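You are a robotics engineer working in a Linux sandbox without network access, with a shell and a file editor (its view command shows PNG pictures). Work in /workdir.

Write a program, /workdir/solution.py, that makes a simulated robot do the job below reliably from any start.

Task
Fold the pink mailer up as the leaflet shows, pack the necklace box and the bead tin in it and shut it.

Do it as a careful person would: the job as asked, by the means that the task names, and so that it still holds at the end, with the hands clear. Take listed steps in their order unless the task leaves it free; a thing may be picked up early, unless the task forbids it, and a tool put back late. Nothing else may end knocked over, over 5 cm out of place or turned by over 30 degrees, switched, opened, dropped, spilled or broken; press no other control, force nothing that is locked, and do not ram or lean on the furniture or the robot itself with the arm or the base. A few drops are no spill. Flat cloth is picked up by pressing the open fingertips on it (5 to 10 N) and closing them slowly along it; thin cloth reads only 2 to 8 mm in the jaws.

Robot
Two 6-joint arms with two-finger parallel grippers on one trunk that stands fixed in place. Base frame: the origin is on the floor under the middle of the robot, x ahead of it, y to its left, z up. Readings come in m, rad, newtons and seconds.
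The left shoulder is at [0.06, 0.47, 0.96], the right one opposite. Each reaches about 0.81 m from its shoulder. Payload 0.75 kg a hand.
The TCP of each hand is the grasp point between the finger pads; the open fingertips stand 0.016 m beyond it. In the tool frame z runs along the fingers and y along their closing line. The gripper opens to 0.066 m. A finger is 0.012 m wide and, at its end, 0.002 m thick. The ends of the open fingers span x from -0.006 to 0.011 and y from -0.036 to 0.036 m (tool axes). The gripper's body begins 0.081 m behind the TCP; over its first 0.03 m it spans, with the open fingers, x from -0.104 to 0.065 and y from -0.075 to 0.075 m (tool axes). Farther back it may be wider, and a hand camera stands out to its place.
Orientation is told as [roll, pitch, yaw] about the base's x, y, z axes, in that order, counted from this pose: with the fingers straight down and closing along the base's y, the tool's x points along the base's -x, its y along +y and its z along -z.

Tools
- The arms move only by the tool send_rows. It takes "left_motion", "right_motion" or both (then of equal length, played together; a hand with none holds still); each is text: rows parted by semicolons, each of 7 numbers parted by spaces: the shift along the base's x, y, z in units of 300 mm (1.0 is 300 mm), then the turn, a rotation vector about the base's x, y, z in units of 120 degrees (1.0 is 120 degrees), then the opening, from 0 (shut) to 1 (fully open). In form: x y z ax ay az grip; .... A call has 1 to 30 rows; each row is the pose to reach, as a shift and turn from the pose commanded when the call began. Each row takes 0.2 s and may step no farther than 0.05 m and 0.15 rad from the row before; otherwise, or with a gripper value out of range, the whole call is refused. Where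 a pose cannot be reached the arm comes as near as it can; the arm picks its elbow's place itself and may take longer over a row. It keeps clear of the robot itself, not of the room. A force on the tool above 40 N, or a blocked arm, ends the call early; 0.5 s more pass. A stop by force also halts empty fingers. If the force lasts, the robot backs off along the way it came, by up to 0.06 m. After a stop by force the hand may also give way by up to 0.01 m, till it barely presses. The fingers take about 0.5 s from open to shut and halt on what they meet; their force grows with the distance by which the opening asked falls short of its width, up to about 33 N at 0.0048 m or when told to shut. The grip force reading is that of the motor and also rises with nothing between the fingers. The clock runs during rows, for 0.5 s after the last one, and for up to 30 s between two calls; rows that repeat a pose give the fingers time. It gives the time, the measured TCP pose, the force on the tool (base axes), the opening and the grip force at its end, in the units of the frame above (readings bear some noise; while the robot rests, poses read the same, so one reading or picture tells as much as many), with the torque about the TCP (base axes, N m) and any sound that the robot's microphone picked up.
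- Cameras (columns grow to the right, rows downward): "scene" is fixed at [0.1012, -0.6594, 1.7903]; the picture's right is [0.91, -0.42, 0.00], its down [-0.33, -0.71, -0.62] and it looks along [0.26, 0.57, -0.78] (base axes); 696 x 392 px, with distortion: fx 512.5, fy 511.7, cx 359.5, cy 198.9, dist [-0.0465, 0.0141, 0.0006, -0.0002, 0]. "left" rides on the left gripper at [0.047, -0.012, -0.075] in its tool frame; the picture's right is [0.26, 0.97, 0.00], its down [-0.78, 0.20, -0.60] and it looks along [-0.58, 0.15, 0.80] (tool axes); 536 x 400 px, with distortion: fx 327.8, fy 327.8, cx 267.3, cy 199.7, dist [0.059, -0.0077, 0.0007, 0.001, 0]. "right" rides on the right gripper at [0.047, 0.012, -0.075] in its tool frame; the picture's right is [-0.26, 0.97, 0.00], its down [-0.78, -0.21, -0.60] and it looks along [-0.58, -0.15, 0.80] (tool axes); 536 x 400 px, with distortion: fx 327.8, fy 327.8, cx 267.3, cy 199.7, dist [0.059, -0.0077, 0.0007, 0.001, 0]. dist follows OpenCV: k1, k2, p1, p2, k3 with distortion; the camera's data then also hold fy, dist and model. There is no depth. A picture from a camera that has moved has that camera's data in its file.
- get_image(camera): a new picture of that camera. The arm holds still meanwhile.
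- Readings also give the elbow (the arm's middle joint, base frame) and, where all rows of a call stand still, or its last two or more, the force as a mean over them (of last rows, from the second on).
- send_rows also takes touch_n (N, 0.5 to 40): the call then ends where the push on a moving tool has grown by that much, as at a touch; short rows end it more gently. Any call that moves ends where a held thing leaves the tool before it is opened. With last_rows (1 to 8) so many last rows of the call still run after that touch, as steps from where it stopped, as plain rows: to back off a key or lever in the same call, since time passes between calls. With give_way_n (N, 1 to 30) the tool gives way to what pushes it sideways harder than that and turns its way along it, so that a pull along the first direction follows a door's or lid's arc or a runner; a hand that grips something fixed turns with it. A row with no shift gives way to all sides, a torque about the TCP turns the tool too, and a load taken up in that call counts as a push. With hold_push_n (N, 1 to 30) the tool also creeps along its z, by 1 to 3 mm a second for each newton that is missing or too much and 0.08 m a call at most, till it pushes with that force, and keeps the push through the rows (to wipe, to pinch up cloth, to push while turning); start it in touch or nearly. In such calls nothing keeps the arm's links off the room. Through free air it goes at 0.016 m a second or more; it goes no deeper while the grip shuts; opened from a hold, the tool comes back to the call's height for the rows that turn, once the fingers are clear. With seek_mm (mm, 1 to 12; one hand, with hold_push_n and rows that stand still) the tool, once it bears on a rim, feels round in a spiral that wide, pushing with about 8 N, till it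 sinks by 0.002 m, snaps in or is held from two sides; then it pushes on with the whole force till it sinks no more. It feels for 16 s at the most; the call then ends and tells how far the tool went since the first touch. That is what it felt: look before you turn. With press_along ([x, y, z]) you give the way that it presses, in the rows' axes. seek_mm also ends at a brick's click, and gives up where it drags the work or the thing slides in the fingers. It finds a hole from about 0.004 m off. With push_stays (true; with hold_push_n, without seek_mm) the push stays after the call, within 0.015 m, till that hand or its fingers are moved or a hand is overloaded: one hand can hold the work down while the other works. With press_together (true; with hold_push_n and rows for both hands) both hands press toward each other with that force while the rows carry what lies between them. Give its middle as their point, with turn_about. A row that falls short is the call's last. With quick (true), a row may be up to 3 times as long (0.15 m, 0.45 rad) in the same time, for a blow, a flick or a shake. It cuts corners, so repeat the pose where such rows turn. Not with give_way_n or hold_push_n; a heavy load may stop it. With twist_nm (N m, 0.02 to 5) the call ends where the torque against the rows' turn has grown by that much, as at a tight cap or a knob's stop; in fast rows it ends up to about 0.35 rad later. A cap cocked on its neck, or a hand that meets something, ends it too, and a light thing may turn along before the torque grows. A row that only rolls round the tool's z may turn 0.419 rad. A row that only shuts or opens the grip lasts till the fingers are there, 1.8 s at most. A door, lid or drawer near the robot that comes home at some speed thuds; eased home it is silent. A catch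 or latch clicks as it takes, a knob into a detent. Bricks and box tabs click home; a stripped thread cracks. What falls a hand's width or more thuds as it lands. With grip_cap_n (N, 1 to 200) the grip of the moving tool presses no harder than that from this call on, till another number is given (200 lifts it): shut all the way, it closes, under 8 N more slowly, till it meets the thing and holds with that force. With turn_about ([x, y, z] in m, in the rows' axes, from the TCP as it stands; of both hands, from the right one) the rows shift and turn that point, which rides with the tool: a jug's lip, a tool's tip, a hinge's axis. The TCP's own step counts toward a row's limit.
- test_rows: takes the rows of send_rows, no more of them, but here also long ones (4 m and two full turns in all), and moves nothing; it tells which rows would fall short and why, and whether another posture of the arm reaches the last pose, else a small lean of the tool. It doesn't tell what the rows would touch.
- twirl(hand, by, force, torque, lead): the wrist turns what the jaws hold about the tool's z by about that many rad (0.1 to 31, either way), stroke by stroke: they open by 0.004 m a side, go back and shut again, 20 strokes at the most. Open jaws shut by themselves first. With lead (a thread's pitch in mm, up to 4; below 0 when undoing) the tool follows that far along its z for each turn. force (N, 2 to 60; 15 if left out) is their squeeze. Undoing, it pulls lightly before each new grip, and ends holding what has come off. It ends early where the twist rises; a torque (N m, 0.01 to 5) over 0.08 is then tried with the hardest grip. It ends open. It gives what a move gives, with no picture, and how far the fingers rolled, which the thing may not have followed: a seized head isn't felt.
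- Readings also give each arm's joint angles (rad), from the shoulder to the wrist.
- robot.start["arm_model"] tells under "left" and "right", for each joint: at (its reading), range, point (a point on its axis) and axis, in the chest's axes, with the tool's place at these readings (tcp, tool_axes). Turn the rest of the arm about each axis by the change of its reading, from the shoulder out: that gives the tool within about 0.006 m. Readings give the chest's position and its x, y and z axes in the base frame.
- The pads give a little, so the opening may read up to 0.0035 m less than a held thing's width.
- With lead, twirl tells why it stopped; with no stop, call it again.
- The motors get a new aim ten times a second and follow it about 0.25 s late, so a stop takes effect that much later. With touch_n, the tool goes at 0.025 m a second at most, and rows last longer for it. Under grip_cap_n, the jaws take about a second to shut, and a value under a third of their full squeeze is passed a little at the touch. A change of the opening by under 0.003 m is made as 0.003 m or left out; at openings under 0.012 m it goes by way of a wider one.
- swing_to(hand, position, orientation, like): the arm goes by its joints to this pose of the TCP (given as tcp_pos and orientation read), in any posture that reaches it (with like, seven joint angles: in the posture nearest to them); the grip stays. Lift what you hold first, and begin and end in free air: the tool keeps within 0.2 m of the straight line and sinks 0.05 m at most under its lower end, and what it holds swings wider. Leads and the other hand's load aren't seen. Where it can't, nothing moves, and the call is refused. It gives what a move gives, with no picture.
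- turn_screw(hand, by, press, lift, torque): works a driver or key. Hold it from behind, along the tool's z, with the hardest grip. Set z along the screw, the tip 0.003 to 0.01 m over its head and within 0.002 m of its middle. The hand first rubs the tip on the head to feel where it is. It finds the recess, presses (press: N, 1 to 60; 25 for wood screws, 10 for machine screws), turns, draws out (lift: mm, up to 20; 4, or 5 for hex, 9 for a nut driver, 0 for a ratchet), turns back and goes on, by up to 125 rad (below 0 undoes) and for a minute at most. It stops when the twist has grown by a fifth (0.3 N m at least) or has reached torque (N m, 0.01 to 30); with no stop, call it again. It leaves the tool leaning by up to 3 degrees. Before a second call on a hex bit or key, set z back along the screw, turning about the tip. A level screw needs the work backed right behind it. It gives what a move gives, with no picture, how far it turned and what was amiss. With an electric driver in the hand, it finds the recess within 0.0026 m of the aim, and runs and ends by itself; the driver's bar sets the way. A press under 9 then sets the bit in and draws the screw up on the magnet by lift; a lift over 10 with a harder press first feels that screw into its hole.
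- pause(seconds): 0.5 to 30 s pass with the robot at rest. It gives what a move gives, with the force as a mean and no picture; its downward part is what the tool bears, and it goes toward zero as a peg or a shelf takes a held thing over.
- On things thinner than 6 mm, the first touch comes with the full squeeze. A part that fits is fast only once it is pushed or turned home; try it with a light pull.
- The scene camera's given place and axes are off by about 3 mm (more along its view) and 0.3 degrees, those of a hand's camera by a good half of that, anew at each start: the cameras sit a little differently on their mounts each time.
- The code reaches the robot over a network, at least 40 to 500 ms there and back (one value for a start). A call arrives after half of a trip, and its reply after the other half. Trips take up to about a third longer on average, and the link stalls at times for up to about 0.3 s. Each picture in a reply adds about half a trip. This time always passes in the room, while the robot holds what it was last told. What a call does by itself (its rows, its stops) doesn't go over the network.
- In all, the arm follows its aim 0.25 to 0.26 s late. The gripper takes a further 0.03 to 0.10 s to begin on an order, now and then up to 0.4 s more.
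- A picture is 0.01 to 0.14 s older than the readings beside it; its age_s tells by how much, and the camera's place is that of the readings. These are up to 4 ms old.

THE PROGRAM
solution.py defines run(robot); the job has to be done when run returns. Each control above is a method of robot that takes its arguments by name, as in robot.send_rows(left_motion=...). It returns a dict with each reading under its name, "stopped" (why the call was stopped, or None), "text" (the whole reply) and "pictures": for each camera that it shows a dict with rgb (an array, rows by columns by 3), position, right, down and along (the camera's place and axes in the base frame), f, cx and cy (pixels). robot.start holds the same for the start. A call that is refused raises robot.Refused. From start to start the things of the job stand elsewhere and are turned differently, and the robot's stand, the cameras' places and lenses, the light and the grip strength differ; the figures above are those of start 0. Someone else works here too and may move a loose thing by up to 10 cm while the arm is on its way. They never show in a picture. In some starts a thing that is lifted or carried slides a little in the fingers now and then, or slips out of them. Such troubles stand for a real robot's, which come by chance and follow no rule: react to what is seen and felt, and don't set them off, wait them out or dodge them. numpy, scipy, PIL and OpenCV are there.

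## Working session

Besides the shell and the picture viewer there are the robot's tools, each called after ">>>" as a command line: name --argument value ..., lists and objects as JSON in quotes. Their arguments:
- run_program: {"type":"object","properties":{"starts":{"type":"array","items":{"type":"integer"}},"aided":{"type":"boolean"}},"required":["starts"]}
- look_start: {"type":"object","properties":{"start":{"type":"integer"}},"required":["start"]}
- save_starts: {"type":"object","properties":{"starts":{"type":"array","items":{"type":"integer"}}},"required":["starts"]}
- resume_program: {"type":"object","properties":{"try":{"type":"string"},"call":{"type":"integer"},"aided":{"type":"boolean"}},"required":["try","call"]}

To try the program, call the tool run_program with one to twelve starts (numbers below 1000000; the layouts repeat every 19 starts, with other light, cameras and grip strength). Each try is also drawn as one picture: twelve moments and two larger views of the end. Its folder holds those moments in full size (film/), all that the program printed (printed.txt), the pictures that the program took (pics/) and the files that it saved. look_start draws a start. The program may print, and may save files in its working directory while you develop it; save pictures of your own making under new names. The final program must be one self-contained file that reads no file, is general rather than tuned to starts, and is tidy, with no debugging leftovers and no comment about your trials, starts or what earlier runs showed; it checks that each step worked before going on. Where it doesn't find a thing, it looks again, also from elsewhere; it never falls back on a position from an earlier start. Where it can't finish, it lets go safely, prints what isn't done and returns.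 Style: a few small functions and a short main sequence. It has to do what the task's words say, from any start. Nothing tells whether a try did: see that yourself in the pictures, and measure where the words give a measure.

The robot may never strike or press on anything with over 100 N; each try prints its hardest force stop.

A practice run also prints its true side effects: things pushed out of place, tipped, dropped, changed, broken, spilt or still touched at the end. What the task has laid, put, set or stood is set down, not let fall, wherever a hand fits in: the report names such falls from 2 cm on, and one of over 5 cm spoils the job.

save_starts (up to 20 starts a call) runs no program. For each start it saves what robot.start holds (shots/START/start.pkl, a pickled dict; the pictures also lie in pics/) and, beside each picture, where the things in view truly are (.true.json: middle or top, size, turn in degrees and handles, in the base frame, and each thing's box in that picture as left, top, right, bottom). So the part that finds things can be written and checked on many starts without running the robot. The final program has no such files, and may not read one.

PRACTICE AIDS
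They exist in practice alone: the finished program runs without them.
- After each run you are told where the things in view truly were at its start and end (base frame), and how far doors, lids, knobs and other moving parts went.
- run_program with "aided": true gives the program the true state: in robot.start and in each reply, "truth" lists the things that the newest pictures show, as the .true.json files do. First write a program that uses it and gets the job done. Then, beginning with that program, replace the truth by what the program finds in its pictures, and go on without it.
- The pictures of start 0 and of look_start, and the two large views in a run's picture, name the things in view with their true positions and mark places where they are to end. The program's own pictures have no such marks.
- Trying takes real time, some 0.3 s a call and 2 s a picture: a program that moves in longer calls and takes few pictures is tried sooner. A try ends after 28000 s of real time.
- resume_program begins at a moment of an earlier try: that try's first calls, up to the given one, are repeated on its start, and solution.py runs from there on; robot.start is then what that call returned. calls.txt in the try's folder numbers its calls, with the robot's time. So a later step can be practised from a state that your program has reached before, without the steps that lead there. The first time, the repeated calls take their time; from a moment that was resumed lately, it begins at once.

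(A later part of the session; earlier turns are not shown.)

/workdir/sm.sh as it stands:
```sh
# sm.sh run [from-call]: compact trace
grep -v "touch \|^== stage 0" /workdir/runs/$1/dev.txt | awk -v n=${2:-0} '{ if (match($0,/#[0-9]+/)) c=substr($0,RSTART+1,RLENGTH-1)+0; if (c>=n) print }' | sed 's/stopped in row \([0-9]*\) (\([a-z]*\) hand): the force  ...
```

>>> run_program --starts '[13,1,0,2,8,14,15,16]' --aided true

```text
start 13: the program ran to its end; ended at 1649 s after 811 calls; force stops 2, the hardest at 47 N; side effects: necklace box was let fall 4 cm into its place; picture: runs/075_start13/film.png
truly, at the start (base frame, m): pink mailer middle [0.346, 0.279, 0.741], turned -72.0 degrees; necklace box middle [0.443, -0.03, 0.758], turned -57.0 degrees; pink mailer inside top [0.35, 0.28, 0.743], turned -72.0 degrees; bead tin middle [0.352, -0.08, 0.757], turned 119.0 degrees; pink mailer back wall middle [0.435, 0.308, 0.741], turned to -0.0 degrees (shut 90.0, open 0.0); pink mailer left back ear middle [0.395, 0.424, 0.741], turned to 0.0 degrees (shut 90.0, open 0.0); pink mailer left outer wall middle [0.306, 0.402, 0.741], turned to 0.0 degrees (shut 90.0, open 0.0); pink mailer left wall top middle [0.295, 0.435, 0.741], turned to 0.0 degrees (shut 90.0, open 0.0); pink mailer left lid wing middle [0.488, 0.442, 0.741], turned to 0.0 degrees (shut 90.0, open 0.0); pink mailer lid middle [0.522, 0.336, 0.741], turned to -0.0 degrees (shut 90.0, open 0.0); pink mailer left inner wall middle [0.284, 0.468, 0.741], turned to 0.0 degrees (shut 90.0, open 0.0); pink mailer front wall middle [0.258, 0.25, 0.741], turned to 0.0 degrees (shut 90.0, open 0.0); pink mailer left front ear middle [0.221, 0.366, 0.741], turned to -0.0 degrees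 (shut 90.0, open 0.0); pink mailer right back ear middle [0.472, 0.191, 0.741], turned to 0.0 degrees (shut 90.0, open 0.0); pink mailer right outer wall middle [0.387, 0.155, 0.741], turned to 0.0 degrees (shut 90.0, open 0.0); pink mailer right lid wing middle [0.557, 0.232, 0.741], turned to 0.0 degrees (shut 90.0, open 0.0)
truly, at the end (base frame, m): pink mailer middle [0.281, 0.203, 0.742], turned -61.0 degrees; necklace box middle [0.34, 0.1, 0.765], turned 113.0 degrees; pink mailer inside top [0.285, 0.205, 0.743], turned -61.0 degrees; bead tin middle [0.352, -0.08, 0.757], turned 119.0 degrees; pink mailer left lid wing middle [0.283, 0.33, 0.865], turned to 0.0 degrees (shut 90.0, open 0.0); pink mailer tuck flap middle [0.338, 0.234, 0.952], turned to 0.0 degrees (shut 90.0, open 0.0); pink mailer left wall top middle [0.235, 0.286, 0.804], turned to 92.8 degrees (shut 90.0, open 0.0); pink mailer lid middle [0.337, 0.233, 0.864], turned to -0.6 degrees (shut 90.0, open 0.0); pink mailer left outer wall middle [0.234, 0.289, 0.773], turned to 89.6 degrees (shut 90.0, open 0.0); pink mailer left inner wall middle [0.237, 0.283, 0.773], turned to 86.5 degrees (shut 90.0, open 0.0); blue bead board middle [0.408, -0.049, 0.744], turned -61.0 degrees; pink mailer back wall middle [0.336, 0.233, 0.773], turned to 89.4 degrees (shut 90.0, open 0.0); pink mailer right lid wing middle [0.39, 0.137, 0.865], turned to 0.9 degrees (shut 90.0, open 0.0); teal t-shirt middle [0.63, -0.237, 0.772], its own corners (two of the hem, then the upper outer ends) [[0.634, -0.316, 0.741], [0.626, -0.244, 0.741], [0.728, -0.188, 0.741], [0.553, -0.292, 0.741]], the middle of its top edge [0.652, -0.153, 0.745], 20% lying open; pink mailer front wall middle [0.227, 0.173,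 0.773], turned to 89.4 degrees (shut 90.0, open 0.0); pink mailer right wall top middle [0.328, 0.12, 0.804], turned to 94.9 degrees (shut 90.0, open 0.0)
truly, parts that move: pink mailer back wall turns from 90 (shut) to 0 (open) degrees: -0 at the start, -0.4 to 145.3 on the way, 89.4 at the end; pink mailer left back ear turns from 90 (shut) to 0 (open) degrees: 0 at the start, -50.1 to 148.5 on the way, 89.5 at the end; pink mailer left outer wall turns from 90 (shut) to 0 (open) degrees: 0 at the start, -0.3 to 90.5 on the way, 89.6 at the end; pink mailer left wall top turns from 90 (shut) to 0 (open) degrees: 0 at the start, 0 to 97.7 on the way, 92.8 at the end; pink mailer left lid wing turns from 90 (shut) to 0 (open) degrees: 0 at the start, 0 to 0 on the way, 0 at the end; pink mailer lid turns from 90 (shut) to 0 (open) degrees: -0 at the start, -3.1 to -0 on the way, -0.6 at the end; pink mailer left inner wall turns from 90 (shut) to 0 (open) degrees: 0 at the start, 0 to 110.4 on the way, 86.5 at the end; pink mailer front wall turns from 90 (shut) to 0 (open) degrees: 0 at the start, -0.1 to 149.5 on the way, 89.4 at the end
FAIL packing: the necklace box is not to be seen #810 t1648 real2093 fixes[]

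start 1: the program ran to its end; ended at 1783 s after 835 calls; force stops 2, the hardest at 44 N; side effects: necklace box was let fall 4 cm into its place; picture: runs/075_start1/film.png
truly, at the start (base frame, m): pink mailer middle [0.449, 0.229, 0.741], turned -57.0 degrees; necklace box middle [0.509, -0.102, 0.758], turned -93.0 degrees; pink mailer inside top [0.452, 0.231, 0.743], turned -57.0 degrees; bead tin middle [0.406, -0.091, 0.757], turned 83.0 degrees; pink mailer left back ear middle [0.459, 0.382, 0.741], turned to 0.0 degrees (shut 90.0, open 0.0); pink mailer left outer wall middle [0.378, 0.338, 0.741], turned to 0.0 degrees (shut 90.0, open 0.0); pink mailer left wall top middle [0.359, 0.367, 0.741], turned to 0.0 degrees (shut 90.0, open 0.0); pink mailer left inner wall middle [0.34, 0.396, 0.741], turned to 0.0 degrees (shut 90.0, open 0.0); pink mailer left lid wing middle [0.544, 0.423, 0.741], turned to 0.0 degrees (shut 90.0, open 0.0); pink mailer back wall middle [0.527, 0.28, 0.741], turned to -0.0 degrees (shut 90.0, open 0.0); blue bead board middle [0.469, -0.098, 0.744], turned -97.0 degrees; pink mailer lid middle [0.603, 0.33, 0.741], turned to -0.0 degrees (shut 90.0, open 0.0); pink mailer left front ear middle [0.305, 0.282, 0.741], turned to -0.0 degrees (shut 90.0, open 0.0); pink mailer front wall middle [0.371, 0.179, 0.741], turned to 0.0 degrees (shut 90.0, open 0.0); pink mailer right front ear middle [0.439, 0.077, 0.741], turned to -0.0 degrees (shut 90.0, open 0.0); pink mailer tuck flap middle [0.677, 0.378, 0.741], turned to -0.0 degrees (shut 90.0, open 0.0)
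truly, at the end (base frame, m): pink mailer middle [0.307, 0.143, 0.741], turned -55.0 degrees; necklace box middle [0.346, 0.089, 0.768], turned 13.0 degrees; pink mailer inside top [0.31, 0.145, 0.743], turned -55.0 degrees; bead tin middle [0.406, -0.119, 0.757], turned 92.0 degrees; pink mailer left lid wing middle [0.295, 0.269, 0.865], turned to 0.1 degrees (shut 90.0, open 0.0); pink mailer right lid wing middle [0.421, 0.088, 0.865], turned to 1.2 degrees (shut 90.0, open 0.0); pink mailer tuck flap middle [0.359, 0.179, 0.952], turned to 0.0 degrees (shut 90.0, open 0.0); pink mailer left wall top middle [0.253, 0.221, 0.805], turned to 90.3 degrees (shut 90.0, open 0.0); pink mailer left back ear middle [0.281, 0.241, 0.772], turned to 89.5 degrees (shut 90.0, open 0.0); blue bead board middle [0.47, -0.117, 0.744], turned -87.0 degrees; pink mailer lid middle [0.358, 0.179, 0.864], turned to 0.0 degrees (shut 90.0, open 0.0); pink mailer right wall top middle [0.361, 0.065, 0.804], turned to 93.5 degrees (shut 90.0, open 0.0); pink mailer left outer wall middle [0.251, 0.224, 0.773], turned to 89.6 degrees (shut 90.0, open 0.0); pink mailer left inner wall middle [0.255, 0.218, 0.773], turned to 89.1 degrees (shut 90.0, open 0.0); pink mailer right outer wall middle [0.363, 0.062, 0.773], turned to 89.6 degrees (shut 90.0, open 0.0); pink mailer back wall middle [0.358, 0.178, 0.773], turned to 89.5 degrees (shut 90.0, open 0.0)
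truly, parts that move: pink mailer left back ear turns from 90 (shut) to 0 (open) degrees: 0 at the start, -51.7 to 149.6 on the way, 89.5 at the end; pink mailer left outer wall turns from 90 (shut) to 0 (open) degrees: 0 at the start, -0.2 to 90.4 on the way, 89.6 at the end; pink mailer left wall top turns from 90 (shut) to 0 (open) degrees: 0 at the start, 0 to 98.7 on the way, 90.3 at the end; pink mailer left inner wall turns from 90 (shut) to 0 (open) degrees: 0 at the start, 0 to 109.9 on the way, 89.1 at the end; pink mailer left lid wing turns from 90 (shut) to 0 (open) degrees: 0 at the start, 0 to 0.1 on the way, 0.1 at the end; pink mailer back wall turns from 90 (shut) to 0 (open) degrees: -0 at the start, -0.1 to 146.4 on the way, 89.5 at the end; pink mailer lid turns from 90 (shut) to 0 (open) degrees: -0 at the start, -0.4 to 0.1 on the way, 0 at the end; pink mailer left front ear turns from 90 (shut) to 0 (open) degrees: -0 at the start, -54 to 140.8 on the way, 89.5 at the end
FAIL packing: the necklace box is not to be seen #834 t1781 real2206 fixes[600, 636]

start 0: the program ran to its end; ended at 2439 s after 998 calls; force stops 0; side effects: none; picture: runs/075_start0/film.png
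truly, at the start (base frame, m): pink mailer middle [0.366, 0.199, 0.741], turned -75.0 degrees; necklace box middle [0.47, -0.211, 0.758], turned -78.0 degrees; pink mailer inside top [0.37, 0.2, 0.743], turned -75.0 degrees; bead tin middle [0.367, -0.226, 0.757], turned 98.0 degrees; pink mailer back wall middle [0.456, 0.223, 0.741], turned to -0.0 degrees (shut 90.0, open 0.0); pink mailer left back ear middle [0.422, 0.341, 0.741], turned to 0.0 degrees (shut 90.0, open 0.0); pink mailer left outer wall middle [0.331, 0.324, 0.741], turned to 0.0 degrees (shut 90.0, open 0.0); pink mailer lid middle [0.544, 0.248, 0.741], turned to -0.0 degrees (shut 90.0, open 0.0); pink mailer left lid wing middle [0.515, 0.354, 0.741], turned to 0.0 degrees (shut 90.0, open 0.0); pink mailer left wall top middle [0.322, 0.358, 0.741], turned to 0.0 degrees (shut 90.0, open 0.0); pink mailer left inner wall middle [0.313, 0.391, 0.741], turned to 0.0 degrees (shut 90.0, open 0.0); pink mailer front wall middle [0.276, 0.174, 0.741], turned to 0.0 degrees (shut 90.0, open 0.0); pink mailer right back ear middle [0.486, 0.105, 0.741], turned to 0.0 degrees (shut 90.0, open 0.0); pink mailer left front ear middle [0.245, 0.293, 0.741], turned to -0.0 degrees (shut 90.0, open 0.0); pink mailer right outer wall middle [0.4, 0.073, 0.741], turned to 0.0 degrees (shut 90.0, open 0.0); pink mailer right lid wing middle [0.574, 0.141, 0.741], turned to 0.0 degrees (shut 90.0, open 0.0)
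truly, at the end (base frame, m): blue bead board middle [0.43, -0.217, 0.744], turned -82.0 degrees; pink mailer right wall top middle [0.359, 0.005, 0.805], turned to 85.8 degrees (shut 90.0, open 0.0); pink mailer left wall top middle [0.277, 0.177, 0.804], turned to 91.4 degrees (shut 90.0, open 0.0); pink mailer right outer wall middle [0.361, 0.002, 0.773], turned to 89.6 degrees (shut 90.0, open 0.0); pink mailer left outer wall middle [0.275, 0.18, 0.773], turned to 89.6 degrees (shut 90.0, open 0.0); pink mailer right lid wing middle [0.356, 0.012, 0.779], turned to 89.1 degrees (shut 90.0, open 0.0); pink mailer right inner wall middle [0.357, 0.008, 0.774], turned to 93.6 degrees (shut 90.0, open 0.0); pink mailer left inner wall middle [0.278, 0.173, 0.773], turned to 88.0 degrees (shut 90.0, open 0.0); pink mailer left lid wing middle [0.281, 0.168, 0.779], turned to 92.9 degrees (shut 90.0, open 0.0); pink mailer front wall middle [0.262, 0.064, 0.773], turned to 89.2 degrees (shut 90.0, open 0.0); pink mailer tuck flap middle [0.265, 0.065, 0.772], turned to 88.6 degrees (shut 90.0, open 0.0); pink mailer lid middle [0.318, 0.091, 0.802], turned to 91.0 degrees (shut 90.0, open 0.0); pink mailer back wall middle [0.373, 0.117, 0.773], turned to 91.2 degrees (shut 90.0, open 0.0); teal t-shirt middle [0.68, -0.337, 0.772], its own corners (two of the hem, then the upper outer ends) [[0.684, -0.416, 0.741], [0.676, -0.344, 0.741], [0.778, -0.288, 0.741], [0.603, -0.392, 0.741]], the middle of its top edge [0.702, -0.253, 0.745], 20% lying open
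truly, parts that move: pink mailer back wall turns from 90 (shut) to 0 (open) degrees: -0 at the start, -0.2 to 144.5 on the way, 91.2 at the end; pink mailer left back ear turns from 90 (shut) to 0 (open) degrees: 0 at the start, -52.1 to 149.8 on the way, 89.6 at the end; pink mailer left outer wall turns from 90 (shut) to 0 (open) degrees: 0 at the start, -0.3 to 90.4 on the way, 89.6 at the end; pink mailer lid turns from 90 (shut) to 0 (open) degrees: -0 at the start, -5 to 91 on the way, 91 at the end; pink mailer left lid wing turns from 90 (shut) to 0 (open) degrees: 0 at the start, -25 to 155.9 on the way, 92.9 at the end; pink mailer left wall top turns from 90 (shut) to 0 (open) degrees: 0 at the start, -0.1 to 97.4 on the way, 91.4 at the end; pink mailer left inner wall turns from 90 (shut) to 0 (open) degrees: 0 at the start, 0 to 110.3 on the way, 88 at the end; pink mailer front wall turns from 90 (shut) to 0 (open) degrees: 0 at the start, -0.6 to 151.1 on the way, 89.2 at the end
OK #997 t2438 real3044 fixes[496]

start 2: the program ran to its end; ended at 1833 s after 834 calls; force stops 0; side effects: none; picture: runs/075_start2/film.png
truly, at the start (base frame, m): pink mailer middle [0.378, 0.106, 0.741], turned -67.0 degrees; necklace box middle [0.356, -0.25, 0.758], turned -136.0 degrees; pink mailer inside top [0.382, 0.107, 0.743], turned -67.0 degrees; bead tin middle [0.289, -0.171, 0.757], turned 40.0 degrees; pink mailer front wall middle [0.293, 0.07, 0.741], turned to 0.0 degrees (shut 90.0, open 0.0); pink mailer left outer wall middle [0.328, 0.226, 0.741], turned to 0.0 degrees (shut 90.0, open 0.0); pink mailer left front ear middle [0.247, 0.184, 0.741], turned to -0.0 degrees (shut 90.0, open 0.0); pink mailer left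 wall top middle [0.315, 0.258, 0.741], turned to 0.0 degrees (shut 90.0, open 0.0); pink mailer back wall middle [0.464, 0.142, 0.741], turned to -0.0 degrees (shut 90.0, open 0.0); pink mailer left back ear middle [0.416, 0.254, 0.741], turned to 0.0 degrees (shut 90.0, open 0.0); pink mailer left inner wall middle [0.302, 0.29, 0.741], turned to 0.0 degrees (shut 90.0, open 0.0); blue bead board middle [0.331, -0.22, 0.744], turned -140.0 degrees; pink mailer right front ear middle [0.341, -0.042, 0.741], turned to -0.0 degrees (shut 90.0, open 0.0); pink mailer right outer wall middle [0.428, -0.014, 0.741], turned to 0.0 degrees (shut 90.0, open 0.0); pink mailer right inner wall middle [0.455, -0.078, 0.741], turned to 0.0 degrees (shut 90.0, open 0.0); pink mailer right wall top middle [0.442, -0.046, 0.741], turned to 0.0 degrees (shut 90.0, open 0.0)
truly, at the end (base frame, m): pink mailer middle [0.32, 0.084, 0.741], turned -69.0 degrees; necklace box middle [0.356, -0.25, 0.758], turned -136.0 degrees; pink mailer inside top [0.324, 0.086, 0.743], turned -69.0 degrees; bead tin middle [0.289, -0.171, 0.757], turned 40.0 degrees; blue bead board middle [0.331, -0.22, 0.744], turned -140.0 degrees; pink mailer left lid wing middle [0.339, 0.21, 0.865], turned to 0.0 degrees (shut 90.0, open 0.0); pink mailer right lid wing middle [0.42, 0.005, 0.865], turned to -0.3 degrees (shut 90.0, open 0.0); pink mailer right wall top middle [0.355, -0.004, 0.805], turned to 89.2 degrees (shut 90.0, open 0.0); pink mailer right outer wall middle [0.356, -0.008, 0.773], turned to 89.6 degrees (shut 90.0, open 0.0); pink mailer left wall top middle [0.285, 0.173, 0.805], turned to 90.3 degrees (shut 90.0, open 0.0); pink mailer left outer wall middle [0.284, 0.176, 0.773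], turned to 89.6 degrees (shut 90.0, open 0.0); pink mailer left inner wall middle [0.287, 0.169, 0.773], turned to 89.0 degrees (shut 90.0, open 0.0); pink mailer tuck flap middle [0.382, 0.108, 0.952], turned to 0.0 degrees (shut 90.0, open 0.0); pink mailer lid middle [0.38, 0.107, 0.864], turned to -0.7 degrees (shut 90.0, open 0.0); teal t-shirt middle [0.63, -0.337, 0.772], its own corners (two of the hem, then the upper outer ends) [[0.634, -0.416, 0.741], [0.626, -0.344, 0.741], [0.728, -0.288, 0.741], [0.553, -0.392, 0.741]], the middle of its top edge [0.652, -0.253, 0.745], 20% lying open; pink mailer front wall middle [0.263, 0.062, 0.773], turned to 89.3 degrees (shut 90.0, open 0.0)
truly, parts that move: pink mailer front wall turns from 90 (shut) to 0 (open) degrees: 0 at the start, -0.8 to 151.4 on the way, 89.3 at the end; pink mailer left outer wall turns from 90 (shut) to 0 (open) degrees: 0 at the start, -0.4 to 90.4 on the way, 89.6 at the end; pink mailer left front ear turns from 90 (shut) to 0 (open) degrees: -0 at the start, -53.4 to 158.4 on the way, 89.5 at the end; pink mailer left wall top turns from 90 (shut) to 0 (open) degrees: 0 at the start, 0 to 98.1 on the way, 90.3 at the end; pink mailer back wall turns from 90 (shut) to 0 (open) degrees: -0 at the start, -0.2 to 146.6 on the way, 89.3 at the end; pink mailer left back ear turns from 90 (shut) to 0 (open) degrees: 0 at the start, -51.7 to 149.8 on the way, 89.5 at the end; pink mailer left inner wall turns from 90 (shut) to 0 (open) degrees: 0 at the start, 0 to 110.3 on the way, 89 at the end; pink mailer right front ear turns from 90 (shut) to 0 (open) degrees: -0 at the start, -41 to 137.5 on the way, 89.5 at the end
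FAIL packing: the necklace box is not packed #833 t1832 real2299 fixes[]

start 8: the program ran to its end; ended at 2475 s after 1038 calls; force stops 0; side effects: none; picture: runs/075_start8/film.png
truly, at the start (base frame, m): pink mailer middle [0.336, 0.216, 0.741], turned -98.0 degrees; necklace box middle [0.394, -0.185, 0.758], turned -18.0 degrees; pink mailer inside top [0.34, 0.216, 0.743], turned -98.0 degrees; bead tin middle [0.355, -0.282, 0.757], turned 158.0 degrees; pink mailer left back ear middle [0.445, 0.324, 0.741], turned to 0.0 degrees (shut 90.0, open 0.0); pink mailer back wall middle [0.428, 0.203, 0.741], turned to -0.0 degrees (shut 90.0, open 0.0); pink mailer left outer wall middle [0.355, 0.345, 0.741], turned to 0.0 degrees (shut 90.0, open 0.0); pink mailer left lid wing middle [0.536, 0.298, 0.741], turned to 0.0 degrees (shut 90.0, open 0.0); pink mailer left wall top middle [0.36, 0.379, 0.741], turned to 0.0 degrees (shut 90.0, open 0.0); pink mailer lid middle [0.518, 0.189, 0.741], turned to -0.0 degrees (shut 90.0, open 0.0); pink mailer left inner wall middle [0.365, 0.413, 0.741], turned to 0.0 degrees (shut 90.0, open 0.0); pink mailer left front ear middle [0.263, 0.351, 0.741], turned to -0.0 degrees (shut 90.0, open 0.0); blue bead board middle [0.379, -0.223, 0.744], turned -22.0 degrees; pink mailer front wall middle [0.244, 0.23, 0.741], turned to 0.0 degrees (shut 90.0, open 0.0); pink mailer tuck flap middle [0.605, 0.176, 0.741], turned to -0.0 degrees (shut 90.0, open 0.0); pink mailer right back ear middle [0.409, 0.082, 0.741], turned to 0.0 degrees (shut 90.0, open 0.0)
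truly, at the end (base frame, m): blue bead board middle [0.379, -0.223, 0.744], turned -22.0 degrees; pink mailer right wall top middle [0.351, -0.023, 0.804], turned to 92.5 degrees (shut 90.0, open 0.0); pink mailer right outer wall middle [0.352, -0.026, 0.773], turned to 89.6 degrees (shut 90.0, open 0.0); pink mailer right lid wing middle [0.349, -0.015, 0.779], turned to 89.0 degrees (shut 90.0, open 0.0); pink mailer right inner wall middle [0.35, -0.019, 0.773], turned to 86.8 degrees (shut 90.0, open 0.0); pink mailer left wall top middle [0.291, 0.158, 0.805], turned to 85.0 degrees (shut 90.0, open 0.0); pink mailer left outer wall middle [0.29, 0.161, 0.773], turned to 89.6 degrees (shut 90.0, open 0.0); pink mailer left inner wall middle [0.292, 0.154, 0.774], turned to 94.3 degrees (shut 90.0, open 0.0); pink mailer left lid wing middle [0.294, 0.148, 0.779], turned to 93.8 degrees (shut 90.0, open 0.0); pink mailer front wall middle [0.262, 0.048, 0.773], turned to 89.2 degrees (shut 90.0, open 0.0); pink mailer tuck flap middle [0.265, 0.049, 0.772], turned to 88.6 degrees (shut 90.0, open 0.0); pink mailer lid middle [0.321, 0.067, 0.802], turned to 91.0 degrees (shut 90.0, open 0.0); pink mailer back wall middle [0.379, 0.087, 0.773], turned to 91.2 degrees (shut 90.0, open 0.0); teal t-shirt middle [0.63, -0.287, 0.772], its own corners (two of the hem, then the upper outer ends) [[0.634, -0.366, 0.741], [0.626, -0.294, 0.741], [0.728, -0.238, 0.741], [0.553, -0.342, 0.741]], the middle of its top edge [0.652, -0.203, 0.745], 20% lying open
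truly, parts that move: pink mailer left back ear turns from 90 (shut) to 0 (open) degrees: 0 at the start, -52.9 to 150.7 on the way, 89.6 at the end; pink mailer back wall turns from 90 (shut) to 0 (open) degrees: -0 at the start, -0.2 to 146.3 on the way, 91.2 at the end; pink mailer left outer wall turns from 90 (shut) to 0 (open) degrees: 0 at the start, -0.5 to 90.4 on the way, 89.6 at the end; pink mailer left lid wing turns from 90 (shut) to 0 (open) degrees: 0 at the start, -34.3 to 161.6 on the way, 93.8 at the end; pink mailer left wall top turns from 90 (shut) to 0 (open) degrees: 0 at the start, -0.1 to 98.4 on the way, 85 at the end; pink mailer lid turns from 90 (shut) to 0 (open) degrees: -0 at the start, -6.2 to 91 on the way, 91 at the end; pink mailer left inner wall turns from 90 (shut) to 0 (open) degrees: 0 at the start, 0 to 110.2 on the way, 94.3 at the end; pink mailer left front ear turns from 90 (shut) to 0 (open) degrees: -0 at the start, -53.6 to 160.5 on the way, 89.5 at the end
OK #1037 t2474 real3044 fixes[]

start 14: the program ran to its end; ended at 1907 s after 907 calls; force stops 0; side effects: none; picture: runs/075_start14/film.png
truly, at the start (base frame, m): pink mailer middle [0.342, 0.22, 0.741], turned -84.0 degrees; necklace box middle [0.402, -0.172, 0.758], turned 28.0 degrees; pink mailer inside top [0.346, 0.22, 0.743], turned -84.0 degrees; bead tin middle [0.445, -0.267, 0.757], turned -156.0 degrees; pink mailer back wall middle [0.434, 0.23, 0.741], turned to -0.0 degrees (shut 90.0, open 0.0); pink mailer left back ear middle [0.42, 0.352, 0.741], turned to 0.0 degrees (shut 90.0, open 0.0); blue bead board middle [0.419, -0.209, 0.744], turned 24.0 degrees; pink mailer left outer wall middle [0.328,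 0.349, 0.741], turned to 0.0 degrees (shut 90.0, open 0.0); pink mailer lid middle [0.525, 0.24, 0.741], turned to 0.0 degrees (shut 90.0, open 0.0); pink mailer left lid wing middle [0.514, 0.35, 0.741], turned to 0.0 degrees (shut 90.0, open 0.0); pink mailer right inner wall middle [0.363, 0.022, 0.741], turned to 0.0 degrees (shut 90.0, open 0.0); pink mailer left wall top middle [0.324, 0.384, 0.741], turned to 0.0 degrees (shut 90.0, open 0.0); pink mailer right back ear middle [0.446, 0.108, 0.741], turned to 0.0 degrees (shut 90.0, open 0.0); pink mailer front wall middle [0.25, 0.21, 0.741], turned to 0.0 degrees (shut 90.0, open 0.0); pink mailer right wall top middle [0.359, 0.056, 0.741], turned to 0.0 degrees (shut 90.0, open 0.0); pink mailer left inner wall middle [0.32, 0.418, 0.741], turned to 0.0 degrees (shut 90.0, open 0.0)
truly, at the end (base frame, m): pink mailer middle [0.32, 0.088, 0.741], turned -67.0 degrees; blue bead board middle [0.419, -0.209, 0.744], turned 24.0 degrees; pink mailer right wall top middle [0.358, 0.001, 0.805], turned to 88.3 degrees (shut 90.0, open 0.0); pink mailer right outer wall middle [0.359, -0.002, 0.773], turned to 89.6 degrees (shut 90.0, open 0.0); pink mailer right lid wing middle [0.354, 0.008, 0.779], turned to 90.4 degrees (shut 90.0, open 0.0); pink mailer right inner wall middle [0.356, 0.004, 0.774], turned to 91.0 degrees (shut 90.0, open 0.0); pink mailer left wall top middle [0.282, 0.176, 0.804], turned to 91.2 degrees (shut 90.0, open 0.0); pink mailer left outer wall middle [0.281, 0.179, 0.773], turned to 89.6 degrees (shut 90.0, open 0.0); pink mailer left inner wall middle [0.284, 0.172, 0.773], turned to 88.2 degrees (shut 90.0, open 0.0); pink mailer left lid wing middle [0.286, 0.167, 0.779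], turned to 93.6 degrees (shut 90.0, open 0.0); pink mailer front wall middle [0.263, 0.064, 0.773], turned to 89.2 degrees (shut 90.0, open 0.0); pink mailer tuck flap middle [0.266, 0.065, 0.772], turned to 88.6 degrees (shut 90.0, open 0.0); pink mailer lid middle [0.32, 0.088, 0.802], turned to 91.0 degrees (shut 90.0, open 0.0); pink mailer back wall middle [0.376, 0.112, 0.773], turned to 91.2 degrees (shut 90.0, open 0.0); teal t-shirt middle [0.63, -0.337, 0.772], its own corners (two of the hem, then the upper outer ends) [[0.634, -0.416, 0.741], [0.626, -0.344, 0.741], [0.728, -0.288, 0.741], [0.553, -0.392, 0.741]], the middle of its top edge [0.652, -0.253, 0.745], 20% lying open
truly, parts that move: pink mailer back wall turns from 90 (shut) to 0 (open) degrees: -0 at the start, -0 to 147.9 on the way, 91.2 at the end; pink mailer left back ear turns from 90 (shut) to 0 (open) degrees: 0 at the start, -52.5 to 151.3 on the way, 89.6 at the end; pink mailer left outer wall turns from 90 (shut) to 0 (open) degrees: 0 at the start, -0.6 to 90.4 on the way, 89.6 at the end; pink mailer lid turns from 90 (shut) to 0 (open) degrees: 0 at the start, -5.6 to 91 on the way, 91 at the end; pink mailer left lid wing turns from 90 (shut) to 0 (open) degrees: 0 at the start, -25.5 to 157 on the way, 93.6 at the end; pink mailer right inner wall turns from 90 (shut) to 0 (open) degrees: 0 at the start, 0 to 106.6 on the way, 91 at the end; pink mailer left wall top turns from 90 (shut) to 0 (open) degrees: 0 at the start, 0 to 99.1 on the way, 91.2 at the end; pink mailer right back ear turns from 90 (shut) to 0 (open) degrees: 0 at the start, -27.8 to 153.9 on the way, 89.5 at the end
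OK #906 t1907 real2452 fixes[]

start 15: the program ran to its end; ended at 1569 s after 696 calls; force stops 0; side effects: none; picture: runs/075_start15/film.png
truly, at the start (base frame, m): pink mailer middle [0.445, 0.271, 0.741], turned -69.0 degrees; necklace box middle [0.559, -0.135, 0.758], turned -74.0 degrees; pink mailer inside top [0.449, 0.273, 0.743], turned -69.0 degrees; bead tin middle [0.457, -0.157, 0.757], turned 102.0 degrees; pink mailer front wall middle [0.359, 0.239, 0.741], turned to 0.0 degrees (shut 90.0, open 0.0); pink mailer left front ear middle [0.316, 0.354, 0.741], turned to -0.0 degrees (shut 90.0, open 0.0); pink mailer left outer wall middle [0.4, 0.393, 0.741], turned to 0.0 degrees (shut 90.0, open 0.0); pink mailer right front ear middle [0.403, 0.125, 0.741], turned to -0.0 degrees (shut 90.0, open 0.0); pink mailer back wall middle [0.533, 0.304, 0.741], turned to -0.0 degrees (shut 90.0, open 0.0); pink mailer left wall top middle [0.387, 0.426, 0.741], turned to 0.0 degrees (shut 90.0, open 0.0); pink mailer right outer wall middle [0.491, 0.15, 0.741], turned to 0.0 degrees (shut 90.0, open 0.0); pink mailer left back ear middle [0.488, 0.418, 0.741], turned to 0.0 degrees (shut 90.0, open 0.0); pink mailer left inner wall middle [0.375, 0.458, 0.741], turned to 0.0 degrees (shut 90.0, open 0.0); pink mailer right wall top middle [0.504, 0.117, 0.741], turned to 0.0 degrees (shut 90.0, open 0.0); pink mailer right back ear middle [0.574, 0.189, 0.741], turned to 0.0 degrees (shut 90.0, open 0.0); pink mailer right inner wall middle [0.516, 0.085, 0.741], turned to 0.0 degrees (shut 90.0, open 0.0)
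truly, at the end (base frame, m): pink mailer middle [0.33, 0.086, 0.741], turned -67.0 degrees; necklace box middle [0.558, -0.146, 0.758], turned -66.0 degrees; pink mailer inside top [0.333, 0.087, 0.743], turned -67.0 degrees; bead tin middle [0.46, -0.181, 0.757], turned 109.0 degrees; pink mailer left wall top middle [0.293, 0.174, 0.805], turned to 89.4 degrees (shut 90.0, open 0.0); pink mailer left inner wall middle [0.295, 0.17, 0.774], turned to 89.9 degrees (shut 90.0, open 0.0); pink mailer left outer wall middle [0.292, 0.177, 0.773], turned to 89.6 degrees (shut 90.0, open 0.0); pink mailer left lid wing middle [0.345, 0.212, 0.865], turned to 0.1 degrees (shut 90.0, open 0.0); pink mailer front wall middle [0.273, 0.062, 0.773], turned to 89.4 degrees (shut 90.0, open 0.0); pink mailer lid middle [0.388, 0.11, 0.864], turned to -0.0 degrees (shut 90.0, open 0.0); pink mailer tuck flap middle [0.389, 0.11, 0.952], turned to 0.0 degrees (shut 90.0, open 0.0); pink mailer back wall middle [0.387, 0.109, 0.773], turned to 89.4 degrees (shut 90.0, open 0.0); pink mailer right wall top middle [0.366, -0.002, 0.804], turned to 91.8 degrees (shut 90.0, open 0.0); pink mailer right front ear middle [0.335, -0.015, 0.772], turned to 89.5 degrees (shut 90.0, open 0.0); pink mailer right inner wall middle [0.365, 0.001, 0.773], turned to 87.5 degrees (shut 90.0, open 0.0); pink mailer right lid wing middle [0.43, 0.008, 0.865], turned to 0.5 degrees (shut 90.0, open 0.0)
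truly, parts that move: pink mailer front wall turns from 90 (shut) to 0 (open) degrees: 0 at the start, -0.1 to 147.9 on the way, 89.4 at the end; pink mailer left front ear turns from 90 (shut) to 0 (open) degrees: -0 at the start, -50.3 to 137.1 on the way, 89.5 at the end; pink mailer left outer wall turns from 90 (shut) to 0 (open) degrees: 0 at the start, -0.3 to 91.1 on the way, 89.6 at the end; pink mailer right front ear turns from 90 (shut) to 0 (open) degrees: -0 at the start, -27.8 to 154.3 on the way, 89.5 at the end; pink mailer back wall turns from 90 (shut) to 0 (open) degrees: -0 at the start, -0 to 144.2 on the way, 89.4 at the end; pink mailer left wall top turns from 90 (shut) to 0 (open) degrees: 0 at the start, 0 to 94.4 on the way, 89.4 at the end; pink mailer right outer wall turns from 90 (shut) to 0 (open) degrees: 0 at the start, -4 to 90.5 on the way, 89.6 at the end; pink mailer left back ear turns from 90 (shut) to 0 (open) degrees: 0 at the start, -50.2 to 152.6 on the way, 89.5 at the end
FAIL packing: the left hand cannot get to its work #695 t1568 real1957 fixes[432, 623]

start 16: the program ran to its end; ended at 1591 s after 642 calls; force stops 0; side effects: none; picture: runs/075_start16/film.png
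truly, at the start (base frame, m): pink mailer middle [0.334, 0.113, 0.741], turned -93.0 degrees; necklace box middle [0.4, -0.348, 0.758], turned -141.0 degrees; pink mailer inside top [0.338, 0.113, 0.743], turned -93.0 degrees; bead tin middle [0.341, -0.262, 0.757], turned 35.0 degrees; pink mailer back wall middle [0.427, 0.109, 0.741], turned to -0.0 degrees (shut 90.0, open 0.0); pink mailer right outer wall middle [0.328, -0.017, 0.741], turned to 0.0 degrees (shut 90.0, open 0.0); pink mailer right back ear middle [0.42, -0.013, 0.741], turned to 0.0 degrees (shut 90.0, open 0.0); pink mailer front wall middle [0.241, 0.117, 0.741], turned to 0.0 degrees (shut 90.0, open 0.0); pink mailer right wall top middle [0.326, -0.052, 0.741], turned to 0.0 degrees (shut 90.0, open 0.0); pink mailer right inner wall middle [0.325, -0.086, 0.741], turned to 0.0 degrees (shut 90.0, open 0.0); pink mailer left outer wall middle [0.34, 0.243, 0.741], turned to 0.0 degrees (shut 90.0, open 0.0); pink mailer lid middle [0.518, 0.105, 0.741], turned to -0.0 degrees (shut 90.0, open 0.0); pink mailer left back ear middle [0.431, 0.231, 0.741], turned to 0.0 degrees (shut 90.0, open 0.0); pink mailer right lid wing middle [0.514, -0.006, 0.741], turned to 0.0 degrees (shut 90.0, open 0.0); pink mailer left front ear middle [0.248, 0.24, 0.741], turned to -0.0 degrees (shut 90.0, open 0.0); pink mailer left wall top middle [0.341, 0.278, 0.741], turned to 0.0 degrees (shut 90.0, open 0.0)
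truly, at the end (base frame, m): pink mailer middle [0.327, 0.085, 0.741], turned -68.0 degrees; necklace box middle [0.4, -0.348, 0.758], turned -141.0 degrees; pink mailer inside top [0.331, 0.086, 0.743], turned -68.0 degrees; bead tin middle [0.341, -0.262, 0.757], turned 35.0 degrees; pink mailer left wall top middle [0.291, 0.173, 0.805], turned to 85.1 degrees (shut 90.0, open 0.0); pink mailer left lid wing middle [0.343, 0.211, 0.865], turned to 0.0 degrees (shut 90.0, open 0.0); pink mailer left inner wall middle [0.292, 0.169, 0.774], turned to 94.2 degrees (shut 90.0, open 0.0); pink mailer left outer wall middle [0.289, 0.176, 0.773], turned to 89.6 degrees (shut 90.0, open 0.0); pink mailer lid middle [0.385, 0.109, 0.864], turned to -0.3 degrees (shut 90.0, open 0.0); pink mailer tuck flap middle [0.386, 0.109, 0.952], turned to -0.0 degrees (shut 90.0, open 0.0); pink mailer front wall middle [0.27, 0.061, 0.773], turned to 89.4 degrees (shut 90.0, open 0.0); pink mailer back wall middle [0.384, 0.108, 0.773], turned to 89.4 degrees (shut 90.0, open 0.0); pink mailer right wall top middle [0.363, -0.003, 0.804], turned to 90.8 degrees (shut 90.0, open 0.0); pink mailer right front ear middle [0.331, -0.016, 0.772], turned to 89.5 degrees (shut 90.0, open 0.0); pink mailer right lid wing middle [0.427, 0.007, 0.865], turned to 0.3 degrees (shut 90.0, open 0.0); pink mailer right inner wall middle [0.362, 0.0, 0.773], turned to 88.5 degrees (shut 90.0, open 0.0)
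truly, parts that move: pink mailer back wall turns from 90 (shut) to 0 (open) degrees: -0 at the start, -0 to 146.5 on the way, 89.4 at the end; pink mailer right outer wall turns from 90 (shut) to 0 (open) degrees: 0 at the start, -3.5 to 90.5 on the way, 89.6 at the end; pink mailer right back ear turns from 90 (shut) to 0 (open) degrees: 0 at the start, -24.9 to 158.7 on the way, 89.5 at the end; pink mailer front wall turns from 90 (shut) to 0 (open) degrees: 0 at the start, -0.5 to 151 on the way, 89.4 at the end; pink mailer right wall top turns from 90 (shut) to 0 (open) degrees: 0 at the start, -0.2 to 97.9 on the way, 90.8 at the end; pink mailer right inner wall turns from 90 (shut) to 0 (open) degrees: 0 at the start, 0 to 109.2 on the way, 88.5 at the end; pink mailer left outer wall turns from 90 (shut) to 0 (open) degrees: 0 at the start, -0.6 to 90.4 on the way, 89.6 at the end; pink mailer lid turns from 90 (shut) to 0 (open) degrees: -0 at the start, -0.4 to -0 on the way, -0.3 at the end
FAIL packing: the left hand cannot get to its work #641 t1591 real2034 fixes[399]
```

```bash
cd /workdir; for s in 13 1 2 15 16; do n=$(grep "stage 5" runs/075_start$s/dev.txt | sed 's/.*#\([0-9]*\).*/\1/'); echo "## $s"; sh sm.sh 075_start$s $n 190; done; sh sm.sh 075_start13 0 150 | head -14
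```

```text
## 13
== stage 5 packing #677 real1917
carry #677 [320. 125. 22.]
pinch_wall #682 1 18
 see #697 r2 M324,122,22 e[-1.1 1.7 -0.5] 
 see #709 r1 M326,124,20 e[-0.1 0.3 0.3] 
 spot #714 necklace box True [443. -30. 748.] [-2. 0. 0.] 0
pack_once #714 necklace box
 spot #719 necklace box True [443. -30. 748.] [0. 2. 0.] 0
 !! 734 ['right stop r1 47 N 
 !! 735 ['right stop r14 40 N 
 see #742 r1 M281,203,29 plan[45. -79. -9.] e[44.9 -78.7 -8.7]* AGAIN
 see #747 r2 M281,203,29 plan[45. -79. -9.] e[1.1 2.7 -0.3] AGAIN
 see #752 r3 M281,203,29 e[0.6 3.3 -0.1] 
 spot #757 necklace box False [340. 100. 740.]
 spot #762 necklace box False [340. 100. 740.]
 spot #767 necklace box False [340. 100. 740.]
 spot #772 necklace box False [340. 100. 740.]
 spot #777 necklace box False [340. 100. 740.]
 spot #782 necklace box False [340. 100. 740.]
 spot #787 necklace box False [340. 100. 740.]
 spot #792 necklace box False [340. 100. 740.]
 spot #797 necklace box False [340. 100. 740.]
 spot #802 necklace box False [340. 100. 740.]
 spot #807 necklace box False [340. 100. 740.]
 spot #810 necklace box False [340. 100. 740.]
== end FAIL packing: the necklace box is not to be seen #810 real2093
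 peek end #811 M[281. 203. 29.] tilt0 front:89.4 back:89.4 Lfe:89.5? Lbe:89.5? Lo:89.6 Lt:92.8 Li:86.5 Rfe:89.5? Rbe:89.5? Ro:89.6? Rt:94.9 Ri:85.4?
## 1
== stage 5 packing #712 real2052
carry #712 [320. 95. 22.]
pinch_wall #716 1 18
 see #732 r2 M320,89,21 plan[0. 6. 1.] e[-1.4 5. 0.4] 
 see #744 r1 M320,89,21 plan[-1. 5. 0.] e[-0.8 6. 0.4] 
 spot #749 necklace box True [509. -115. 748.] [-1. 5. 0.] -1
pack_once #749 necklace box
 spot #754 necklace box True [509. -115. 748.] [-1. 5. 0.] -4
 !! 769 ['right stop r1 44 N 
 !! 770 ['right stop r12 40 N 
 see #777 r1 M307,143,35 plan[12. -48. -14.] e[-0.7 5.8 -0.4] AGAIN
 see #782 r2 M307,143,35 plan[-1. 6. -0.] e[-1.5 5. -0.4] 
 spot #787 necklace box False [346. 89. 743.]
 spot #792 necklace box False [346. 89. 743.]
 spot #796 necklace box False [346. 89. 743.]
 spot #801 necklace box False [346. 89. 743.]
 spot #806 necklace box False [346. 89. 743.]
 spot #811 necklace box False [346. 89. 743.]
 spot #816 necklace box False [346. 89. 743.]
 spot #821 necklace box False [346. 89. 743.]
 spot #826 necklace box False [346. 89. 743.]
 spot #829 necklace box False [346. 89. 743.]
 spot #832 necklace box False [346. 89. 743.]
 spot #834 necklace box False [346. 89. 743.]
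== end FAIL packing: the necklace box is not to be seen #834 real2206
 peek end #835 M[307. 143. 35.] tilt0 front:89.4? back:89.5 Lfe:89.5? Lbe:89.5 Lo:89.6 Lt:90.3 Li:89.1 Rfe:89.5? Rbe:89.5? Ro:89.6 Rt:93.5 Ri:85.9?
## 2
== stage 5 packing #757 real2189
carry #757 [320. 85. 22.]
pinch_wall #759 1 18
 see #770 r2 M320,84,21 e[0.7 0. 1. ] 
 see #780 r1 M320,84,21 e[1.5 -0.4 0.9] 
 spot #783 necklace box True [356. -250. 748.] [0. 1. 0.] 1
pack_once #783 necklace box
 spot #787 necklace box False [356. -250. 748.]
 see #790 r1 M320,84,21 e[1.4 0.2 0.8] 
 spot #794 necklace box True [356. -250. 748.] [1. 1. 0.] 1
pack_once #794 necklace box
 spot #796 necklace box False [356. -250. 748.]
 see #799 r1 M320,84,21 e[1.3 -0.3 0.8] 
 spot #804 necklace box True [356. -250. 748.] [0. 1. 0.] 1
pack_once #804 necklace box
 spot #806 necklace box False [356. -250. 748.]
 see #811 r1 M320,84,21 e[1.4 0.5 0.8] 
 spot #814 necklace box True [356. -250. 748.] [3. -1. 0.] 1
pack_once #814 necklace box
 spot #817 necklace box False [356. -250. 748.]
 see #821 r1 M320,84,21 e[1.4 0.3 0.7] 
 spot #824 necklace box True [356. -250. 748.] [3. -1. 0.] 1
pack_once #824 necklace box
 spot #827 necklace box False [356. -250. 748.]
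 see #829 r1 M320,84,21 e[1.5 0.3 0.4] 
 spot #833 necklace box True [356. -250. 748.] [4. -2. 0.] 1
== end FAIL packing: the necklace box is not packed #833 real2299
 peek end #834 M[320. 84. 21.] tilt0 front:89.3 back:89.3? Lfe:89.5? Lbe:89.5? Lo:89.6 Lt:90.3 Li:89.0 Rfe:89.5? Rbe:89.5? Ro:89.6 Rt:89.2 Ri:90.2?
## 15
== stage 5 packing #674 real1906
carry #674 [320. 85. 22.]
pinch_wall #678 1 18
 see #691 r2 M330,86,23 plan[-10. -1. -1.] e[-8.5 -1. -0.5] 
 !! 693 ['left hand out of reach, approached as far as the arm can: row 8 (row 8: the arm would meet the other arm; short by 0.015 m and 0.0 rad)']
 !! 694 ['left hand out of reach, approached as far as the arm can: row 1 (row 1: the arm would meet the other arm; short by 0.043 m and 0.052 rad)']
 !! 695 ['left hand out of reach, approached as far as the arm can: row 1 (row 1: the arm would meet the other arm; short by 0.04 m and 0.052 rad)']
== end FAIL packing: the left hand cannot get to its work #695 real1957
 peek end #696 M[330. 86. 23.] tilt0 front:89.4 back:89.4 Lfe:89.5? Lbe:89.5? Lo:89.6 Lt:89.4 Li:89.9 Rfe:89.5 Rbe:93.1? Ro:89.6? Rt:91.8 Ri:87.5
## 16
== stage 5 packing #618 real1979
carry #618 [320. 85. 22.]
pinch_wall #623 1 18
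 see #637 r2 M327,85,22 plan[-7. 0. 0.] e[-6.4 -0.9 -0.1] 
 !! 640 ['left hand out of reach, approached as far as the arm can: row 2 (row 2: the arm would meet the other arm; short by 0.022 m and 0.0 rad)']
 !! 641 ['left hand out of reach, approached as far as the arm can: row 1 (row 1: the arm would meet the other arm; short by 0.035 m and 0.035 rad)']
== end FAIL packing: the left hand cannot get to its work #641 real2034
 peek end #642 M[327. 85. 22.] tilt0 front:89.4 back:89.4 Lfe:89.6? Lbe:89.6? Lo:89.6 Lt:85.1 Li:94.2 Rfe:89.5 Rbe:94.9? Ro:89.6? Rt:90.8 Ri:88.5
 calib #3 True M[346. 279. 18.] e[-4.2 -7.8 0.5]
 calib #43 True M[346. 279. 18.] e[0.8 2. 0.5]
 spot #48 board False [408. -49. 740.]
 spot #53 board True [408. -49. 740.] [0. 2. 0.] -2
 spot #56 board True [408. -49. 740.] [0. 2. 0.] -2
== stage 1 the back wall #56 real84
drag #56 (320, 130, 0)
 see #71 l1 M332,417,8 plan[-12. 26. -8.] e[-0.2 2.3 0.6] 
 see #84 l1 M321,275,0 plan[-2. -10. 1.] e[1.2 1.2 0.4] 
hold_flat #84 (25, -200)
 see #94 l1 M320,274,0 e[1.5 2. 0.8] 
raise_end_wall #94 1
pry #94 left left_back_ear (82, 152)
 see #126 l1 M321,272,0 plan[0. 4. 1.] e[1.7 1.5 0.3] Lbe:19(17) 
```

```bash
cd /workdir; grep -n "make_room" main.py; cat calls.py | head -30; python3 calls.py 075_start13 719 737 | cut -c1-200; cat hits.py | head -30; ls runs/075_start13/film
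```

```text
1653:def make_room(w):
"""calls.py run a b: tool tip (true estimate) after each call"""
import sys,glob,pickle
from main import *
np.set_printoptions(precision=1,suppress=True,linewidth=220)
d=sorted(glob.glob(f"runs/{sys.argv[1]}*"),key=len)[0];a,b=map(int,sys.argv[2:4]);f=open(d+'/calls.pkl','rb')
S=sorted((int(p.split('_')[-1][:-4]),p) for p in glob.glob(d+'/st_[0-9]*.pkl'));st=pickle.load(open(([p for n,p in S if n<=a] or [S[0][1]])[-1],'rb'));M=on_table(*st['rec']['place'])
while 1:
    try:n,name,kw,r=pickle.load(f)
    except EOFError:break
    if a<=n<=b:
        h='left' if 'left_motion' in kw else 'right' if 'right_motion' in kw else None
        if not h: print(n,name,kw);continue
        s=1 if h=='left' else -1;R=frame(Rotation.from_euler('xyz',r[h+'_orientation']).as_matrix()@DOWN_TOOL,np.array(r[h+'_tcp_pos'])*1e3);T=forward(s,joints_for(s,R)+st[h]['offset']);g=r[h+'_finger_gap']*1e3
        print(n,h[0],kw[h+'_motion'].count(';')+1,apply(inv(M)@T,fingertip(1,g)),apply(inv(M)@T,fingertip(-1,g)),round(g,1),r[h+'_wrist_force'],(r['stopped'] or '')[:30],'z',(M[:3,:3].T@T[:3,2]*10).round())
719 get_image {'camera': 'right'}
720 r 3 [  68.5 -217.8   40.9] [  55.6 -153.1   40.8] 66.0 [-6.3, -8.0, 3.3]  z [ 3.  1. -9.]
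721 r 1 [  64.3 -216.8   37.4] [  50.7 -152.2   37.5] 66.0 [-8.3, -9.4, 2.7]  z [ 3.  1. -9.]
722 r 1 [  66.7 -214.4   38.6] [  51.7 -150.2   38.7] 66.0 [-6.5, -7.5, 2.4]  z [ 3.  1. -9.]
723 r 1 [  63.4 -217.2   12.7] [  49.7 -152.7   13. ] 66.0 [1.3, 0.3, 3.0]  z [ 3.  1. -9.]
724 r 1 [  60.8 -218.6   10.6] [  46.1 -154.3   10. ] 66.0 [-6.4, -9.7, 3.2]  z [ 3.  1. -9.]
725 r 1 [  67.3 -214.7   12.9] [  52.7 -150.3   13. ] 66.0 [-5.1, -8.9, 4.1]  z [ 3.  1. -9.]
726 r 1 [  67.2 -206.2   14.1] [  56.3 -157.2   14.1] 50.2 [-1.5, -2.4, 2.4]  z [ 3.  1. -9.]
727 r 14 [ 14.4 -47.8  85.1] [13.5  1.  84.8] 48.8 [-5.9, -19.7, -0.6]  z [ 3. -0. -9.]
728 r 1 [ 14.2 -47.7  85.4] [13.6  1.1 85.4] 48.8 [1.2, 4.4, -5.1]  z [ 3.  0. -9.]
729 r 1 [ 15.1 -45.1  94.1] [14.6  3.7 94.9] 48.8 [6.8, 18.6, -2.8]  z [ 4.  0. -9.]
730 r 1 [ 15.7 -44.2  97.6] [15.4  4.6 98.7] 48.8 [6.3, 15.0, -3.7]  z [ 4.  0. -9.]
731 r 7 [ 20.3 -37.5  63.4] [19.6 11.8 66.9] 49.5 [-4.4, -13.0, 23.2]  z [ 4.  1. -9.]
732 r 1 [ 20.4 -38.1  63.3] [19.9 11.3 66.9] 49.5 [3.9, 12.2, 25.0]  z [ 4.  1. -9.]
733 r 1 [ 21.6 -42.8  63.9] [21.3  6.6 67. ] 49.5 [3.4, 2.2, 33.3]  z [ 4.  1. -9.]
734 r 1 [ 22.6 -51.4  64.3] [22.7 -1.9 66.2] 49.5 [-0.6, -2.1, 2.0] stopped in row 1 (right hand): z [ 4.  0. -9.]
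735 r 16 [ 22.  -45.8  61.2] [21.8  3.4 66.8] 49.5 [-0.8, -1.3, 0.5] stopped in row 14 (right hand) z [ 4.  1. -9.]
736 r 1 [ 22.2 -49.8  57. ] [22.   7.4 67.1] 58.1 [6.3, 12.1, 12.6]  z [ 5.  2. -9.]
737 r 8 [ 15.6 -58.9 119.8] [ 15.2  -1.8 125.9] 57.4 [1.7, 1.4, -5.5]  z [ 4.  1. -9.]
"""hits.py run a b panels...: replays the rows; nearest distance of hand parts to these panels (state of the look before a)"""
import sys,glob,pickle
from main import *
np.set_printoptions(precision=0,suppress=True,linewidth=220)
d='runs/'+sys.argv[1];a,b=map(int,sys.argv[2:4]);f=open(d+'/calls.pkl','rb')
S=sorted((int(p.split('_')[-1][:-4]),p) for p in glob.glob(d+'/st_[0-9]*.pkl'));st=pickle.load(open([p for n,p in S if n<=a][-1],'rb'));M=on_table(*st['w']['place']);F=panel_frames(st['w']['fold'])
P=np.vstack([apply(M@F[k],panel_points(k,5)) for k in sys.argv[4:]]);sent={h:st[h]['sent'] for h in('left','right')};n0=st['rec']['n']
while 1:
    try:n,name,kw,r=pickle.load(f)
    except EOFError:break
    h='left' if 'left_motion' in kw else 'right' if 'right_motion' in kw else None
    if n<=n0 or n>b or not h: continue
    s=1 if h=='left' else -1;A=sent[h];out=[]
    for row in kw[h+'_motion'].split(';'):
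        x=np.array(row.split(),float);T=frame(rot(x[3:6]*np.radians(120))@A[:3,:3],A[:3,3]+x[:3]*300);sent[h]=T
        q=joints_for(s,T);q=q+sag(q)+st[h]['offset'];T=forward(s,q);el=shoulder(s)+rot(-s*q[0]*UP)@rot(q[1]*ACROSS)@UPPER_ARM
        X=tool_axes(T,P);rooms=[np.max([np.maximum(lo-p,p-hi) for p,lo,hi in zip(X,*box.tolist())],0).min() for box in BODY]
        fore=np.linalg.norm(np.linspace(backed(T,HAND)[:3,3],el,15)[:,None]-P,axis=2).min()-30
        out.append([finger_room(T,P,x[6]*66),*rooms,fore,*apply(inv(M)@T,TIP),*(M[:3,:3].T@T[:3,2]*10)])
    out=np.array(out);k=out[:,:6].min(1).argmin()
    if r['stopped']: sent[h]=frame(Rotation.from_euler('xyz',r[h+'_orientation']).as_matrix()@DOWN_TOOL,np.array(r[h+'_tcp_pos'])*1e3)
    if n>=a: print(n,h[0],f'row{k+1}/{len(out)}','finger,rail,cam2,cam,wrist,fore',out[k,:6],'tip',out[k,6:9],'z',out[k,9:])
00_0s.png
01_60s.png
02_105s.png
03_171s.png
04_281s.png
05_400s.png
06_623s.png
07_821s.png
08_1017s.png
09_1261s.png
10_1485s.png
11_1649s.png
```

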